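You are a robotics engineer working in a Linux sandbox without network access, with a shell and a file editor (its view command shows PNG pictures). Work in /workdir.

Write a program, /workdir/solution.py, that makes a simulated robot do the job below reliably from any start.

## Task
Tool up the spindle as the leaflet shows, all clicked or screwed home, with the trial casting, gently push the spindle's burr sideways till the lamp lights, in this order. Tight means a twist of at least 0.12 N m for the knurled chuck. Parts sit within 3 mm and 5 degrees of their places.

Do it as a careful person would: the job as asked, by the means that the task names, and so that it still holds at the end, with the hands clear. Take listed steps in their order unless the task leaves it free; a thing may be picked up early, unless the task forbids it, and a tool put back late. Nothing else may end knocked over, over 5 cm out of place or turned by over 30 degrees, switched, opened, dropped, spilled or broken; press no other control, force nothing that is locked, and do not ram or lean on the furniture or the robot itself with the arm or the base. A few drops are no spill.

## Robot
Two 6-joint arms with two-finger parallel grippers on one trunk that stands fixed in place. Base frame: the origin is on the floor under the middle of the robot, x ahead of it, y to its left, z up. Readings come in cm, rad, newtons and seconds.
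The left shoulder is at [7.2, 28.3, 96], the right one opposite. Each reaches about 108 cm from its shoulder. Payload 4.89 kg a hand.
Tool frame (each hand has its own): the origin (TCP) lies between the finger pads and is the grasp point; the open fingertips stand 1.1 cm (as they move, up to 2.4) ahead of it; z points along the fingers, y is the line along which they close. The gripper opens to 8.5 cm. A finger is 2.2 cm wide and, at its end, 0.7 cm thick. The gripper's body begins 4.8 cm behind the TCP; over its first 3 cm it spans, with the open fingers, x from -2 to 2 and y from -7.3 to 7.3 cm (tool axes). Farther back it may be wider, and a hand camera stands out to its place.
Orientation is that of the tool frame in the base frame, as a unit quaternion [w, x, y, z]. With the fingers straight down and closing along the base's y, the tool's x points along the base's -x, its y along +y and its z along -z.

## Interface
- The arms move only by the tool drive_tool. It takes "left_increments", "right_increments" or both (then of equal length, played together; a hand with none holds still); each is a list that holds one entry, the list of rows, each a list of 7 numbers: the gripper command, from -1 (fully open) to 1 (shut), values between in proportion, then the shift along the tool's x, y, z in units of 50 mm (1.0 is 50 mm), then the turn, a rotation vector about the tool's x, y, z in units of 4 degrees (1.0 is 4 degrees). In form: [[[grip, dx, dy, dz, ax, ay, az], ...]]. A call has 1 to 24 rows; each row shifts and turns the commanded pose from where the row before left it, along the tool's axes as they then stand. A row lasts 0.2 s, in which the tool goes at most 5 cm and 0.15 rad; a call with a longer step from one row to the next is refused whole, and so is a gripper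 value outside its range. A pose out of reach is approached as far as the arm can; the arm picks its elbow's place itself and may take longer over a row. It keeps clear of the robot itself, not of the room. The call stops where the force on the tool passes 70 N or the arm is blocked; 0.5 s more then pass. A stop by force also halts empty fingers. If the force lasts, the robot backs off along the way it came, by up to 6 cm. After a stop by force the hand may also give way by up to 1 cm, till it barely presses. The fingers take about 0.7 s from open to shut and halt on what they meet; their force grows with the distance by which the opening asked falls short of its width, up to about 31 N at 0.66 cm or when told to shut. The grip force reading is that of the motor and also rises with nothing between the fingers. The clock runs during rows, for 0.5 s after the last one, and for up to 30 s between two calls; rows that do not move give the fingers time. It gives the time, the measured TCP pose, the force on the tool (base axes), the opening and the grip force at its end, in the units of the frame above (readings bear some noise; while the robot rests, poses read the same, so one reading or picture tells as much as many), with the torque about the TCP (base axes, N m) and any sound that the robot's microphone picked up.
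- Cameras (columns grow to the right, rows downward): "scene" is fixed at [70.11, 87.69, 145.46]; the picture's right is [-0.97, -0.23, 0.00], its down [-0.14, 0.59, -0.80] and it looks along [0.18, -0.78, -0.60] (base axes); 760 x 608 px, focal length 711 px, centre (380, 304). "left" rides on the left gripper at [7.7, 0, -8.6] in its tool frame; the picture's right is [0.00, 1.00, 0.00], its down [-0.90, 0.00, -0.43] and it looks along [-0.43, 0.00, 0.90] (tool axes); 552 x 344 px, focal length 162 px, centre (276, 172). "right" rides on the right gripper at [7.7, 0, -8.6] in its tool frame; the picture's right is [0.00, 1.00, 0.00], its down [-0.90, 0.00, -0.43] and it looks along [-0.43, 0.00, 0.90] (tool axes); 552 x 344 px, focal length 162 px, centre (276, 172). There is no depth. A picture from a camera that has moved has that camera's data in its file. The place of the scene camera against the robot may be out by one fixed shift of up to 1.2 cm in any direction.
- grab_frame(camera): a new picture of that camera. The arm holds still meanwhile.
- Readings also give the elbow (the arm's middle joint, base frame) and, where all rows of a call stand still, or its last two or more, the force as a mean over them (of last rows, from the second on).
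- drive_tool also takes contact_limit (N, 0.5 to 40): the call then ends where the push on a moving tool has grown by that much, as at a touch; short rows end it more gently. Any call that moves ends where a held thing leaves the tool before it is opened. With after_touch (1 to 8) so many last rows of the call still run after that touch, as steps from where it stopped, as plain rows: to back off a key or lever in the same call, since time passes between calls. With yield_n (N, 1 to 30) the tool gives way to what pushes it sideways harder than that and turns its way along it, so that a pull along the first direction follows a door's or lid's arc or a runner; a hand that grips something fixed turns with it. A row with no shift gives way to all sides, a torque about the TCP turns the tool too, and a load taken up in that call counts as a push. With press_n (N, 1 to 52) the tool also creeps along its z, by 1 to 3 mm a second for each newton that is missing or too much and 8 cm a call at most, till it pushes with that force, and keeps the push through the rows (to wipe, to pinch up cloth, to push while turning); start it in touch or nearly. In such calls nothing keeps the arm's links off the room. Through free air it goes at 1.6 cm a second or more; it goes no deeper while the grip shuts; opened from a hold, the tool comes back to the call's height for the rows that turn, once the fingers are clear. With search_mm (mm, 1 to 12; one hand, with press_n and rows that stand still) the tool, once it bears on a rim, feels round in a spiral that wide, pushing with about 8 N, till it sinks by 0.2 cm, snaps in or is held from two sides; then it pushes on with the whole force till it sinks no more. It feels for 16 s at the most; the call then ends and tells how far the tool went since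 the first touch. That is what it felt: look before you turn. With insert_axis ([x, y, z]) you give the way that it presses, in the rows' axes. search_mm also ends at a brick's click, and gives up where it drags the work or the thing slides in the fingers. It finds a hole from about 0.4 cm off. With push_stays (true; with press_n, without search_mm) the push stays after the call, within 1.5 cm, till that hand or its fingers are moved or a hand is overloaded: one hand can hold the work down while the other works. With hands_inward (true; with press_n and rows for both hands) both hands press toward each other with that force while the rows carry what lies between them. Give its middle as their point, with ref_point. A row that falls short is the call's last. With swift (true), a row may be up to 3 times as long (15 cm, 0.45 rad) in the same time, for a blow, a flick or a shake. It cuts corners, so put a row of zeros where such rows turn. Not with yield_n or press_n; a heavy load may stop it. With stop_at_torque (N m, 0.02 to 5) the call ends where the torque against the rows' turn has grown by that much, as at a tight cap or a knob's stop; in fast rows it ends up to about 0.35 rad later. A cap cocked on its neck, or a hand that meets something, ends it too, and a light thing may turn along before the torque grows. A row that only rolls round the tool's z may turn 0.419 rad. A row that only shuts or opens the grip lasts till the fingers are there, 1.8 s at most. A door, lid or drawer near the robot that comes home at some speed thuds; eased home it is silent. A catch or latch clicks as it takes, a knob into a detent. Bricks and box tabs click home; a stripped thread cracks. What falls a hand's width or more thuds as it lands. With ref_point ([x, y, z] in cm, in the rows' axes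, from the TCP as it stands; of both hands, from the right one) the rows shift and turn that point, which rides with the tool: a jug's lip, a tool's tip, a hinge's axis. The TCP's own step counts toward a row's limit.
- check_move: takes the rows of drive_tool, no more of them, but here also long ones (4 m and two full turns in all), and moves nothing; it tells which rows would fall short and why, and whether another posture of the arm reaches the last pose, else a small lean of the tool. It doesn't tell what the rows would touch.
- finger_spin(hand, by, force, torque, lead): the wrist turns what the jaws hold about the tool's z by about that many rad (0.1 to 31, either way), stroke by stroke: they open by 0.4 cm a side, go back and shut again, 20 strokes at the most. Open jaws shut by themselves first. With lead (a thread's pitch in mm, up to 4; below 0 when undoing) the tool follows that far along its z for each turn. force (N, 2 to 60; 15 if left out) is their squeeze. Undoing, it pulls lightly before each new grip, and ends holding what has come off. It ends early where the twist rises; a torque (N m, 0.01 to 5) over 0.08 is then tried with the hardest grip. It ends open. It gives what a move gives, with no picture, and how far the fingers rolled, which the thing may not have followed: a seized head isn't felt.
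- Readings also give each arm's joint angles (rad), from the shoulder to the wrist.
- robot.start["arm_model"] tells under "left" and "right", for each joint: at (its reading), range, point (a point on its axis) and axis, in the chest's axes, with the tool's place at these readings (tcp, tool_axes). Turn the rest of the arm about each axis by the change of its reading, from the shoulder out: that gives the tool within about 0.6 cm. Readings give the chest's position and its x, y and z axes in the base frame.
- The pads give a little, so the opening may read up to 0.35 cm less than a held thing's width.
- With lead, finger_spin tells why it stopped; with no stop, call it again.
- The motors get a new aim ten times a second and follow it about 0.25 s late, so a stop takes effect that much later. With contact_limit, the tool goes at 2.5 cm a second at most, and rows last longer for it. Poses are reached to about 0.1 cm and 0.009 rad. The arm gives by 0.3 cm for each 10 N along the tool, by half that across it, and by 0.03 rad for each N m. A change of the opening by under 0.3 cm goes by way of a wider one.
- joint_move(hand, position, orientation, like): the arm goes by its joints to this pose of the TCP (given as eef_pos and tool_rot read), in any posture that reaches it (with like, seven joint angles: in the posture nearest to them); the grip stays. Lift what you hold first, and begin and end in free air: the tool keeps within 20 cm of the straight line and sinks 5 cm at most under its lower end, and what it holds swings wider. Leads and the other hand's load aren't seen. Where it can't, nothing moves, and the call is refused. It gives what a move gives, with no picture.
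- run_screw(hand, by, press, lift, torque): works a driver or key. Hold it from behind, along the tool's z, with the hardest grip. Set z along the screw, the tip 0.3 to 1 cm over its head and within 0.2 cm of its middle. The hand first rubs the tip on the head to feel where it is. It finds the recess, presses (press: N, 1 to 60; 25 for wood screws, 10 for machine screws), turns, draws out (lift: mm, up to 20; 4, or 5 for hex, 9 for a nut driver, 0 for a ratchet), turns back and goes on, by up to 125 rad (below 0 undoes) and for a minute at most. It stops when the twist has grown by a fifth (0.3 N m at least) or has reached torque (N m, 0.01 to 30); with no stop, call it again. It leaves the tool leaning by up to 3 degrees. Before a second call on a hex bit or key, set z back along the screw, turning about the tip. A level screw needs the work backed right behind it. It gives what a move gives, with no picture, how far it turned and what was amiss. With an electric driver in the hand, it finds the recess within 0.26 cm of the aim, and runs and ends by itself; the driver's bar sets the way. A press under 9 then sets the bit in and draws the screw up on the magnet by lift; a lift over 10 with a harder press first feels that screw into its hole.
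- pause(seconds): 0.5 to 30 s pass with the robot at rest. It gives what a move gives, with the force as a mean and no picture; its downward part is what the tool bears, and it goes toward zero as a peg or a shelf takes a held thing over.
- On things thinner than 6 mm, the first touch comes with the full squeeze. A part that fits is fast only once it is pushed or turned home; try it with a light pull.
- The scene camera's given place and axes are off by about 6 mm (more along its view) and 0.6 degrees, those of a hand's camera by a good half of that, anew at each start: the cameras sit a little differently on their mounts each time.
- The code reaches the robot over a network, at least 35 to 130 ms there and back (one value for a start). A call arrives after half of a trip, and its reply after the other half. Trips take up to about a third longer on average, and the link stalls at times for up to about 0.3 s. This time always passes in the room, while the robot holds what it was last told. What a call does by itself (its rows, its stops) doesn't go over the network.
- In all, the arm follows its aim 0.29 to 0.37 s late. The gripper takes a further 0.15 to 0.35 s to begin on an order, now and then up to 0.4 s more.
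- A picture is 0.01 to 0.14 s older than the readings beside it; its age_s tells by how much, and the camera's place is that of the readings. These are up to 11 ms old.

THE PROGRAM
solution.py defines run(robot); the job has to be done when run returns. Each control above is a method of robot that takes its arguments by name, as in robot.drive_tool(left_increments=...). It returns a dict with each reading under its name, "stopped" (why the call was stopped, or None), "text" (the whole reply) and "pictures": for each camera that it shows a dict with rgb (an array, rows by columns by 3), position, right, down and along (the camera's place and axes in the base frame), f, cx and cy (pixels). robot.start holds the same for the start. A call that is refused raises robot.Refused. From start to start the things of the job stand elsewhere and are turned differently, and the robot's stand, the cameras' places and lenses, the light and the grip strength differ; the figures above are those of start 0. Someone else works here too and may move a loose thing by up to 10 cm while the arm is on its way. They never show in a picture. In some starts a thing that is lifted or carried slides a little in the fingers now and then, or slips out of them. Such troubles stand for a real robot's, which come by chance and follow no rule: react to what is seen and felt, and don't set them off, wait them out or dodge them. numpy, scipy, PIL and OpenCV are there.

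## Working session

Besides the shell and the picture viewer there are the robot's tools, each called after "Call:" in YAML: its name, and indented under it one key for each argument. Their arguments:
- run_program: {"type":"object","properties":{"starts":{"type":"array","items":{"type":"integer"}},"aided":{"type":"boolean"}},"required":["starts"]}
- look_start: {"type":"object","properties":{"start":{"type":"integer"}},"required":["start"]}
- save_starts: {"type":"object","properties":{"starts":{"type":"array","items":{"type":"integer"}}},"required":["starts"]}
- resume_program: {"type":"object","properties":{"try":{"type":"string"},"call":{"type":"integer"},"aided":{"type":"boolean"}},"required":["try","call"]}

Start 0 reads:
t: 0.0
left_eef_pos: [62.75, 33.44, 113.47]
left_tool_rot: [0.0, 0.0, 1.0, 0.0]
left_ft_force: [0.0, -0.3, -0.5]
left_ft_torque: [0.0, -0.01, -0.03]
left_grip_width: 8.51
left_grasp_force: 0.0
left_joint angles: [-0.086, 0.155, 0.0, 1.422, 1.58, 1.571, -0.086]
left_elbow: [12.56, 42.02, 138.11]
right_eef_pos: [52.1, -20.6, 109.85]
right_tool_rot: [0.0, 0.0, 1.0, 0.0]
right_ft_force: [0.7, -0.9, -0.7]
right_ft_torque: [-0.05, -0.02, -0.01]
right_grip_width: 8.53
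right_grasp_force: 0.0
right_joint angles: [0.168, 0.002, 0.0, 1.682, 1.686, 1.571, 0.168]
right_elbow: [5.85, -41.22, 138.36]
chest position: [0.0, -0.0, 96.01]
chest axes: [[1.0, 0.0, 0.0], [0.0, 1.0, 0.0], [0.0, 0.0, 1.0]]
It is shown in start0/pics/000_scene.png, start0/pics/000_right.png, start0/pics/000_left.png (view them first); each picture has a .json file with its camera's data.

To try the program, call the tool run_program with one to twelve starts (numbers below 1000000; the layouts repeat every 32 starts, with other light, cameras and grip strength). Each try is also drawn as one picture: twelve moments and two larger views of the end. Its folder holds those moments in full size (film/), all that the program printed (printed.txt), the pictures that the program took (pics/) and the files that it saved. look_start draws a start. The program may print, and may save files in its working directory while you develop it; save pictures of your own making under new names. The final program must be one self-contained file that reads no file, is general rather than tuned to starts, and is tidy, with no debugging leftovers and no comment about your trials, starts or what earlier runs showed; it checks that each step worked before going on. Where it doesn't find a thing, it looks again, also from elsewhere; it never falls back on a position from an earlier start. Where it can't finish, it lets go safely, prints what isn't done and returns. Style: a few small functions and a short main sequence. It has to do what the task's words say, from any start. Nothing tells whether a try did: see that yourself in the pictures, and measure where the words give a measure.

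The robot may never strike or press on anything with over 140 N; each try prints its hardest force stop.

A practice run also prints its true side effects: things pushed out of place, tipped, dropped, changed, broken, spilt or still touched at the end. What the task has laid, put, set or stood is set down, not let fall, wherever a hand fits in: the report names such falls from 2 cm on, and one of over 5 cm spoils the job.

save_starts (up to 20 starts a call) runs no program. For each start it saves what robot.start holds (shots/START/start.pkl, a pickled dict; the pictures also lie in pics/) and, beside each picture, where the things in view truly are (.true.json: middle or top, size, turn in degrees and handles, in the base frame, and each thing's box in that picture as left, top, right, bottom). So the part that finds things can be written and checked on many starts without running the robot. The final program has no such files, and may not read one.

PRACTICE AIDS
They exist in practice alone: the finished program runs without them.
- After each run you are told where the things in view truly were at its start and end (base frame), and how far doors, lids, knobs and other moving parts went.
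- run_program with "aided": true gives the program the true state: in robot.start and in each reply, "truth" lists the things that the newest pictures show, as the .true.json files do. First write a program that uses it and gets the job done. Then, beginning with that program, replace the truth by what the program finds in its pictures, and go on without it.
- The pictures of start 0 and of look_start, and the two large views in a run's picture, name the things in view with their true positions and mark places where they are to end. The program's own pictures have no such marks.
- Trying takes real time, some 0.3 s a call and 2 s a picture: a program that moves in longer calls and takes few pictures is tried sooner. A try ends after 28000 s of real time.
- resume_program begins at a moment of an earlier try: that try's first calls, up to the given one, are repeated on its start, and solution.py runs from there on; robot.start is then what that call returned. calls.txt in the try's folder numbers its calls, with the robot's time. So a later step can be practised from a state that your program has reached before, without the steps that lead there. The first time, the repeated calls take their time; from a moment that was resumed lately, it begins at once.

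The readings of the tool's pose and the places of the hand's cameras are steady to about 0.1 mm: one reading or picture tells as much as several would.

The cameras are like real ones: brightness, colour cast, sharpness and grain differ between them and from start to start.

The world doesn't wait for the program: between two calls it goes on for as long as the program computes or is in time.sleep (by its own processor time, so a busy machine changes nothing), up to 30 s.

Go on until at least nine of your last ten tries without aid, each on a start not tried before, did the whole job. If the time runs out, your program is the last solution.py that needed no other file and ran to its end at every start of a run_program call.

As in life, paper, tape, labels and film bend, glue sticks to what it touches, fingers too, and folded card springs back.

```bash
cd /workdir; ls -laR . | head -50; cat start0/pics/*.json; nproc; free -g; python3 -c "import cv2, scipy, numpy; print(cv2.__version__, scipy.__version__, numpy.__version__)"
```

```text
.:
total 16
drwxr-xr-x  4 agent agent 4096 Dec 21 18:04 .
drwxr-xr-x 22 root  root  4096 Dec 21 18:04 ..
drwxr-xr-x  2 agent agent 4096 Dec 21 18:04 pics
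drwxr-xr-x  3 agent agent 4096 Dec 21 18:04 start0

./pics:
total 8
drwxr-xr-x 2 agent agent 4096 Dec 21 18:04 .
drwxr-xr-x 4 agent agent 4096 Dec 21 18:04 ..

./start0:
total 12
drwxr-xr-x 3 agent agent 4096 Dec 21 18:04 .
drwxr-xr-x 4 agent agent 4096 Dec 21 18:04 ..
drwxr-xr-x 2 agent agent 4096 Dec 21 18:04 pics

./start0/pics:
total 1020
drwxr-xr-x 2 agent agent   4096 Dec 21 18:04 .
drwxr-xr-x 3 agent agent   4096 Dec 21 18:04 ..
-rw-r--r-- 1 agent agent    195 Jan  1  1970 000_left.json
-rw-r--r-- 1 agent agent 219742 Jan  1  1970 000_left.png
-rw-r--r-- 1 agent agent    193 Jan  1  1970 000_right.json
-rw-r--r-- 1 agent agent 228478 Jan  1  1970 000_right.png
-rw-r--r-- 1 agent agent    194 Jan  1  1970 000_scene.json
-rw-r--r-- 1 agent agent 573162 Jan  1  1970 000_scene.png
{"position": [55.04, 33.37, 122.01], "right": [-0.0003, 1.0, -0.0008], "down": [0.9031, 0.0007, 0.4294], "along": [0.4294, -0.0006, -0.9031], "f": 162.1, "cx": 276.0, "cy": 172.0, "age_s": 0.096}{"position": [44.54, -20.66, 118.41], "right": [0.0003, 1.0, 0.0006], "down": [0.9031, -0.0005, 0.4296], "along": [0.4296, 0.0005, -0.9031], "f": 162.1, "cx": 276.0, "cy": 172.0, "age_s": 0.11}{"position": [70.11, 87.69, 145.46], "right": [-0.9734, -0.2292, 0.0], "down": [-0.138, 0.5863, -0.7983], "along": [0.183, -0.777, -0.6023], "f": 710.9, "cx": 380.0, "cy": 304.0, "age_s": 0.083}2
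               total        used        free      shared  buff/cache   available
Mem:               3           0           3           0           0           3
Swap:              0           0           0
4.12.0 1.16.1 2.3.5
```

View /workdir/start0/pics/000_scene.png

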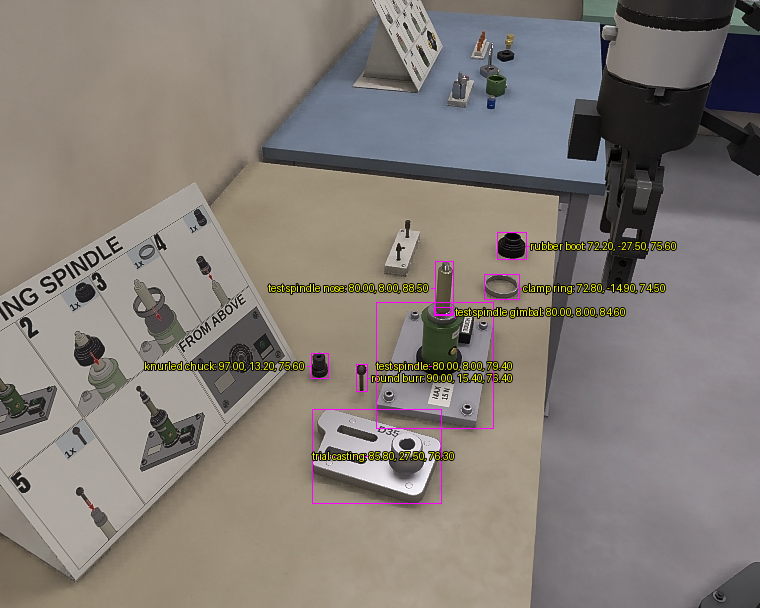

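View /workdir/start0/pics/000_right.png

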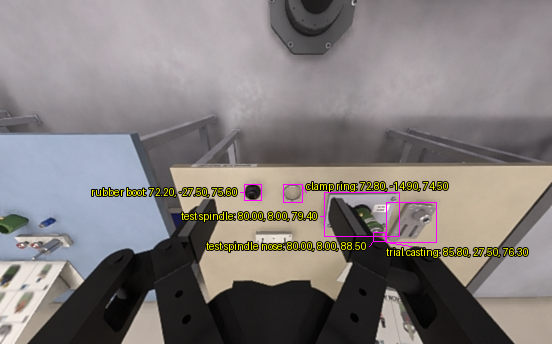

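View /workdir/start0/pics/000_left.png

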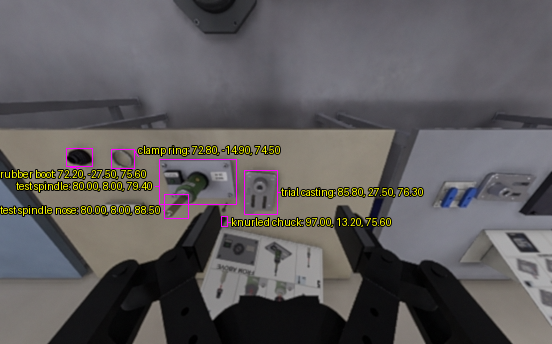

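Call:
save_starts:
  starts: [0,1,2,3,4,5,6,7,8,9,10,11,12,13,14,15]

```text
shots/0: start.pkl, pics/000_scene.true.json, pics/000_right.true.json, pics/000_left.true.json
shots/1: start.pkl, pics/000_scene.true.json, pics/000_right.true.json, pics/000_left.true.json
shots/2: start.pkl, pics/000_scene.true.json, pics/000_right.true.json, pics/000_left.true.json
shots/3: start.pkl, pics/000_scene.true.json, pics/000_right.true.json, pics/000_left.true.json
shots/4: start.pkl, pics/000_scene.true.json, pics/000_right.true.json, pics/000_left.true.json
shots/5: start.pkl, pics/000_scene.true.json, pics/000_right.true.json, pics/000_left.true.json
shots/6: start.pkl, pics/000_scene.true.json, pics/000_right.true.json, pics/000_left.true.json
shots/7: start.pkl, pics/000_scene.true.json, pics/000_right.true.json, pics/000_left.true.json
shots/8: start.pkl, pics/000_scene.true.json, pics/000_right.true.json, pics/000_left.true.json
shots/9: start.pkl, pics/000_scene.true.json, pics/000_right.true.json, pics/000_left.true.json
shots/10: start.pkl, pics/000_scene.true.json, pics/000_right.true.json, pics/000_left.true.json
shots/11: start.pkl, pics/000_scene.true.json, pics/000_right.true.json, pics/000_left.true.json
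shots/12: start.pkl, pics/000_scene.true.json, pics/000_right.true.json, pics/000_left.true.json
shots/13: start.pkl, pics/000_scene.true.json, pics/000_right.true.json, pics/000_left.true.json
shots/14: start.pkl, pics/000_scene.true.json, pics/000_right.true.json, pics/000_left.true.json
shots/15: start.pkl, pics/000_scene.true.json, pics/000_right.true.json, pics/000_left.true.json
```

Call:
look_start:
  start: 1

```text
t: 0.0
left_eef_pos: [52.18, 20.49, 112.91]
left_tool_rot: [0.0, 0.0, 1.0, 0.0]
left_ft_force: [0.0, -0.7, -0.3]
left_ft_torque: [0.02, 0.0, -0.01]
left_grip_width: 8.53
left_grasp_force: 0.1
left_joint angles: [0.169, -0.002, 0.0, 1.607, 1.606, 1.571, 0.169]
left_elbow: [6.07, 41.35, 138.64]
right_eef_pos: [67.7, -39.73, 105.8]
right_tool_rot: [0.0, 0.0, 1.0, -0.001]
right_ft_force: [0.8, 0.5, -0.3]
right_ft_torque: [0.0, -0.01, -0.02]
right_grip_width: 8.52
right_grasp_force: 0.1
right_joint angles: [-0.182, 0.278, 0.0, 1.468, 1.747, 1.573, -0.182]
right_elbow: [17.82, -43.52, 137.08]
chest position: [-0.01, 0.0, 96.0]
chest axes: [[1.0, 0.0, 0.0], [0.0, 1.0, 0.0], [0.0, 0.0, 1.0]]
pictures: runs/002_start1/pics/000_scene.png, runs/002_start1/pics/000_right.png, runs/002_start1/pics/000_left.png
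```

Call:
save_starts:
  starts: [16,17,18,19,20,21,22,23,24,25,26,27,28,29,30,31]

```text
shots/16: start.pkl, pics/000_scene.true.json, pics/000_right.true.json, pics/000_left.true.json
shots/17: start.pkl, pics/000_scene.true.json, pics/000_right.true.json, pics/000_left.true.json
shots/18: start.pkl, pics/000_scene.true.json, pics/000_right.true.json, pics/000_left.true.json
shots/19: start.pkl, pics/000_scene.true.json, pics/000_right.true.json, pics/000_left.true.json
shots/20: start.pkl, pics/000_scene.true.json, pics/000_right.true.json, pics/000_left.true.json
shots/21: start.pkl, pics/000_scene.true.json, pics/000_right.true.json, pics/000_left.true.json
shots/22: start.pkl, pics/000_scene.true.json, pics/000_right.true.json, pics/000_left.true.json
shots/23: start.pkl, pics/000_scene.true.json, pics/000_right.true.json, pics/000_left.true.json
shots/24: start.pkl, pics/000_scene.true.json, pics/000_right.true.json, pics/000_left.true.json
shots/25: start.pkl, pics/000_scene.true.json, pics/000_right.true.json, pics/000_left.true.json
shots/26: start.pkl, pics/000_scene.true.json, pics/000_right.true.json, pics/000_left.true.json
shots/27: start.pkl, pics/000_scene.true.json, pics/000_right.true.json, pics/000_left.true.json
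shots/28: start.pkl, pics/000_scene.true.json, pics/000_right.true.json, pics/000_left.true.json
shots/29: start.pkl, pics/000_scene.true.json, pics/000_right.true.json, pics/000_left.true.json
shots/30: start.pkl, pics/000_scene.true.json, pics/000_right.true.json, pics/000_left.true.json
shots/31: start.pkl, pics/000_scene.true.json, pics/000_right.true.json, pics/000_left.true.json
```

```bash
cd /workdir; ls -R shots/0 runs; cat shots/0/pics/000_scene.true.json; echo; python3 -c "
import pickle
d=pickle.load(open('shots/0/start.pkl','rb'))
for k,v in d.items():
    if k=='pictures':
        for c,p in v.items(): print(c,{a:(b if a!='rgb' else b.shape) for a,b in p.items()})
    else: print(k,repr(v))
"
```

```text
runs:
002_start1

runs/002_start1:
pics

runs/002_start1/pics:
000_left.json
000_left.png
000_right.json
000_right.png
000_scene.json
000_scene.png

shots/0:
pics
start.pkl

shots/0/pics:
000_left.json
000_left.png
000_left.true.json
000_right.json
000_right.png
000_right.true.json
000_scene.json
000_scene.png
000_scene.true.json
{"time_s": 0.0, "things": [{"name": "rubber boot", "centre": [72.2, -27.5, 75.6], "size": [5.2, 5.2, 3.2], "yaw": -175.0, "tilt": 0, "foot_top_z": [74.0, 77.2], "box": [497, 232, 526, 259]}, {"name": "clamp ring", "centre": [72.8, -14.9, 74.5], "size": [5.9, 5.9, 1.1], "yaw": 118.0, "tilt": 0, "foot_top_z": [74.0, 75.1], "box": [484, 274, 519, 299]}, {"name": "knurled chuck", "centre": [97.0, 13.2, 75.6], "size": [2.4, 2.4, 3.2], "yaw": -36.0, "tilt": 0, "foot_top_z": [74.0, 77.2], "box": [311, 353, 328, 378]}, {"name": "round burr", "centre": [90.0, 15.4, 76.4], "size": [1.6, 1.6, 4.8], "yaw": 91.0, "tilt": 0, "foot_top_z": [74.0, 78.7], "box": [356, 364, 367, 391]}, {"name": "trial casting", "centre": [85.8, 27.5, 76.3], "size":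 [17.0, 10.0, 4.6], "yaw": 173.0, "tilt": 0, "foot_top_z": [74.0, 78.6], "handles": [[80.8, 28.1, 77.4]], "box": [312, 409, 441, 503]}, {"name": "test spindle", "centre": [80.0, 8.0, 79.4], "size": [22.0, 14.0, 10.9], "yaw": -90.0, "tilt": 0, "foot_top_z": [74.0, 84.9], "box": [376, 302, 493, 428]}, {"name": "test spindle nose", "centre": [80.0, 8.0, 88.5], "moves": "turns", "axis": [0.0, 1.0, 0.0], "pivot": [80.0, 8.0, 84.6], "now": 0.0, "shut_open": [-4.0, 4.0], "box": [435, 261, 453, 314]}, {"name": "test spindle gimbal", "centre": [80.0, 8.0, 84.6], "moves": "turns", "axis": [1.0, 0.0, 0.0], "pivot": [80.0, 8.0, 84.6], "now": 0.0, "shut_open": [-4.0, 4.0], "box": [434, 307, 451, 315]}]}
stopped None
text 't: 0.0\nleft_eef_pos: [62.75, 33.44, 113.47]\nleft_tool_rot: [0.0, 0.0, 1.0, 0.0]\nleft_ft_force: [0.0, -0.3, -0.5]\nleft_ft_torque: [0.0, -0.01, -0.03]\nleft_grip_width: 8.51\nleft_grasp_force: 0.0\nleft_joint angles: [-0.086, 0.155, 0.0, 1.422, 1.58, 1.571, -0.086]\nleft_elbow: [12.56, 42.02, 138.11]\nright_eef_pos: [52.1, -20.6, 109.85]\nright_tool_rot: [0.0, 0.0, 1.0, 0.0]\nright_ft_force: [0.7, -0.9, -0.7]\nright_ft_torque: [-0.05, -0.02, -0.01]\nright_grip_width: 8.53\nright_grasp_force: 0.0\nright_joint angles: [0.168, 0.002, 0.0, 1.682, 1.686, 1.571, 0.168]\nright_elbow: [5.85, -41.22, 138.36]\nchest position: [0.0, -0.0, 96.01]\nchest axes: [[1.0, 0.0, 0.0], [0.0, 1.0, 0.0], [0.0, 0.0, 1.0]]'
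t 0.0
left_eef_pos [62.75, 33.44, 113.47]
left_tool_rot [0.0, 0.0, 1.0, 0.0]
left_ft_force [0.0, -0.3, -0.5]
left_ft_torque [0.0, -0.01, -0.03]
left_grip_width 8.51
left_grasp_force 0.0
left_joint angles [-0.086, 0.155, 0.0, 1.422, 1.58, 1.571, -0.086]
left_elbow [12.56, 42.02, 138.11]
right_eef_pos [52.1, -20.6, 109.85]
right_tool_rot [0.0, 0.0, 1.0, 0.0]
right_ft_force [0.7, -0.9, -0.7]
right_ft_torque [-0.05, -0.02, -0.01]
right_grip_width 8.53
right_grasp_force 0.0
right_joint angles [0.168, 0.002, 0.0, 1.682, 1.686, 1.571, 0.168]
right_elbow [5.85, -41.22, 138.36]
chest position [0.0, -0.0, 96.01]
chest axes [[1.0, 0.0, 0.0], [0.0, 1.0, 0.0], [0.0, 0.0, 1.0]]
scene {'position': array([ 70.11,  87.69, 145.46]), 'right': array([-0.9734, -0.2292,  0.    ]), 'down': array([-0.138 ,  0.5863, -0.7983]), 'along': array([ 0.183 , -0.777 , -0.6023]), 'f': 710.9, 'cx': 380.0, 'cy': 304.0, 'age_s': 0.083, 'rgb': (608, 760, 3)}
right {'position': array([ 44.54, -20.66, 118.41]), 'right': array([3.e-04, 1.e+00, 6.e-04]), 'down': array([ 9.031e-01, -5.000e-04,  4.296e-01]), 'along': array([ 4.296e-01,  5.000e-04, -9.031e-01]), 'f': 162.1, 'cx': 276.0, 'cy': 172.0, 'age_s': 0.11, 'rgb': (344, 552, 3)}
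left {'position': array([ 55.04,  33.37, 122.01]), 'right': array([-3.e-04,  1.e+00, -8.e-04]), 'down': array([9.031e-01, 7.000e-04, 4.294e-01]), 'along': array([ 4.294e-01, -6.000e-04, -9.031e-01]), 'f': 162.1, 'cx': 276.0, 'cy': 172.0, 'age_s': 0.096, 'rgb': (344, 552, 3)}
arm_model {'left': {'at': [-0.08587, 0.15603, 0.0, 1.42279, 1.57882, 1.57045, -0.0857], 'range': [[-2.96706, 2.96706], [-1.65806, 1.95477], [0.0, 0.0], [0.03491, 2.86234], [-1.15192, 4.76475], [-2.96706, 2.96706], [-3.05433, 3.05433]], 'point': [[6.0, 42.0, 0.0], [7.18, 28.25, 0.0], [7.18, 28.25, 0.0], [12.64, 41.87, 41.98], [51.69, 45.23, 41.67], [52.78, 32.58, 41.67], [62.75, 33.43, 31.68]], 'axis': [[0.0, 0.0, -1.0], [-0.0858, 0.9963, 0.0], [0.0, 0.0, 0.0], [-0.0858, 0.9963, 0.0], [0.0858, -0.9963, 0.0], [0.9963, 0.0858, 0.0002], [-0.0002, 0.0003, 1.0]], 'slides': [False, False, False, False, False, False, False], 'tcp': [62.75, 33.43, 17.47], 'tool_axes': [[-1.0, -0.0002, -0.0002], [-0.0002, 1.0, -0.0003], [0.0002, -0.0003, -1.0]]}, 'right': {'at': [0.16738, 0.00192, 0.0, 1.68285, 1.68546, 1.5701, 0.16773], 'range': [[-2.96706, 2.96706], [-1.65806, 1.95477], [0.0, 0.0], [0.03491, 2.86234], [-1.15192, 4.76475], [-2.96706, 2.96706], [-3.05433, 3.05433]], 'point': [[6.0, -42.0, 0.0], [3.7, -28.39, 0.0], [3.7, -28.39, 0.0], [5.96, -41.3, 42.5], [44.36, -34.81, 38.04], [42.25, -22.28, 38.04], [52.11, -20.61, 28.05]], 'axis': [[0.0, 0.0, 1.0], [-0.1666, 0.986, 0.0], [0.0, 0.0, 0.0], [-0.1666, 0.986, 0.0], [0.1666, -0.986, 0.0], [-0.986, -0.1666, -0.0007], [0.0005, 0.0008, -1.0]], 'slides': [False, False, False, False, False, False, False], 'tcp': [52.12, -20.6, 13.84], 'tool_axes': [[-1.0, 0.0003, -0.0005], [0.0003, 1.0, 0.0008], [0.0005, 0.0008, -1.0]]}}
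```

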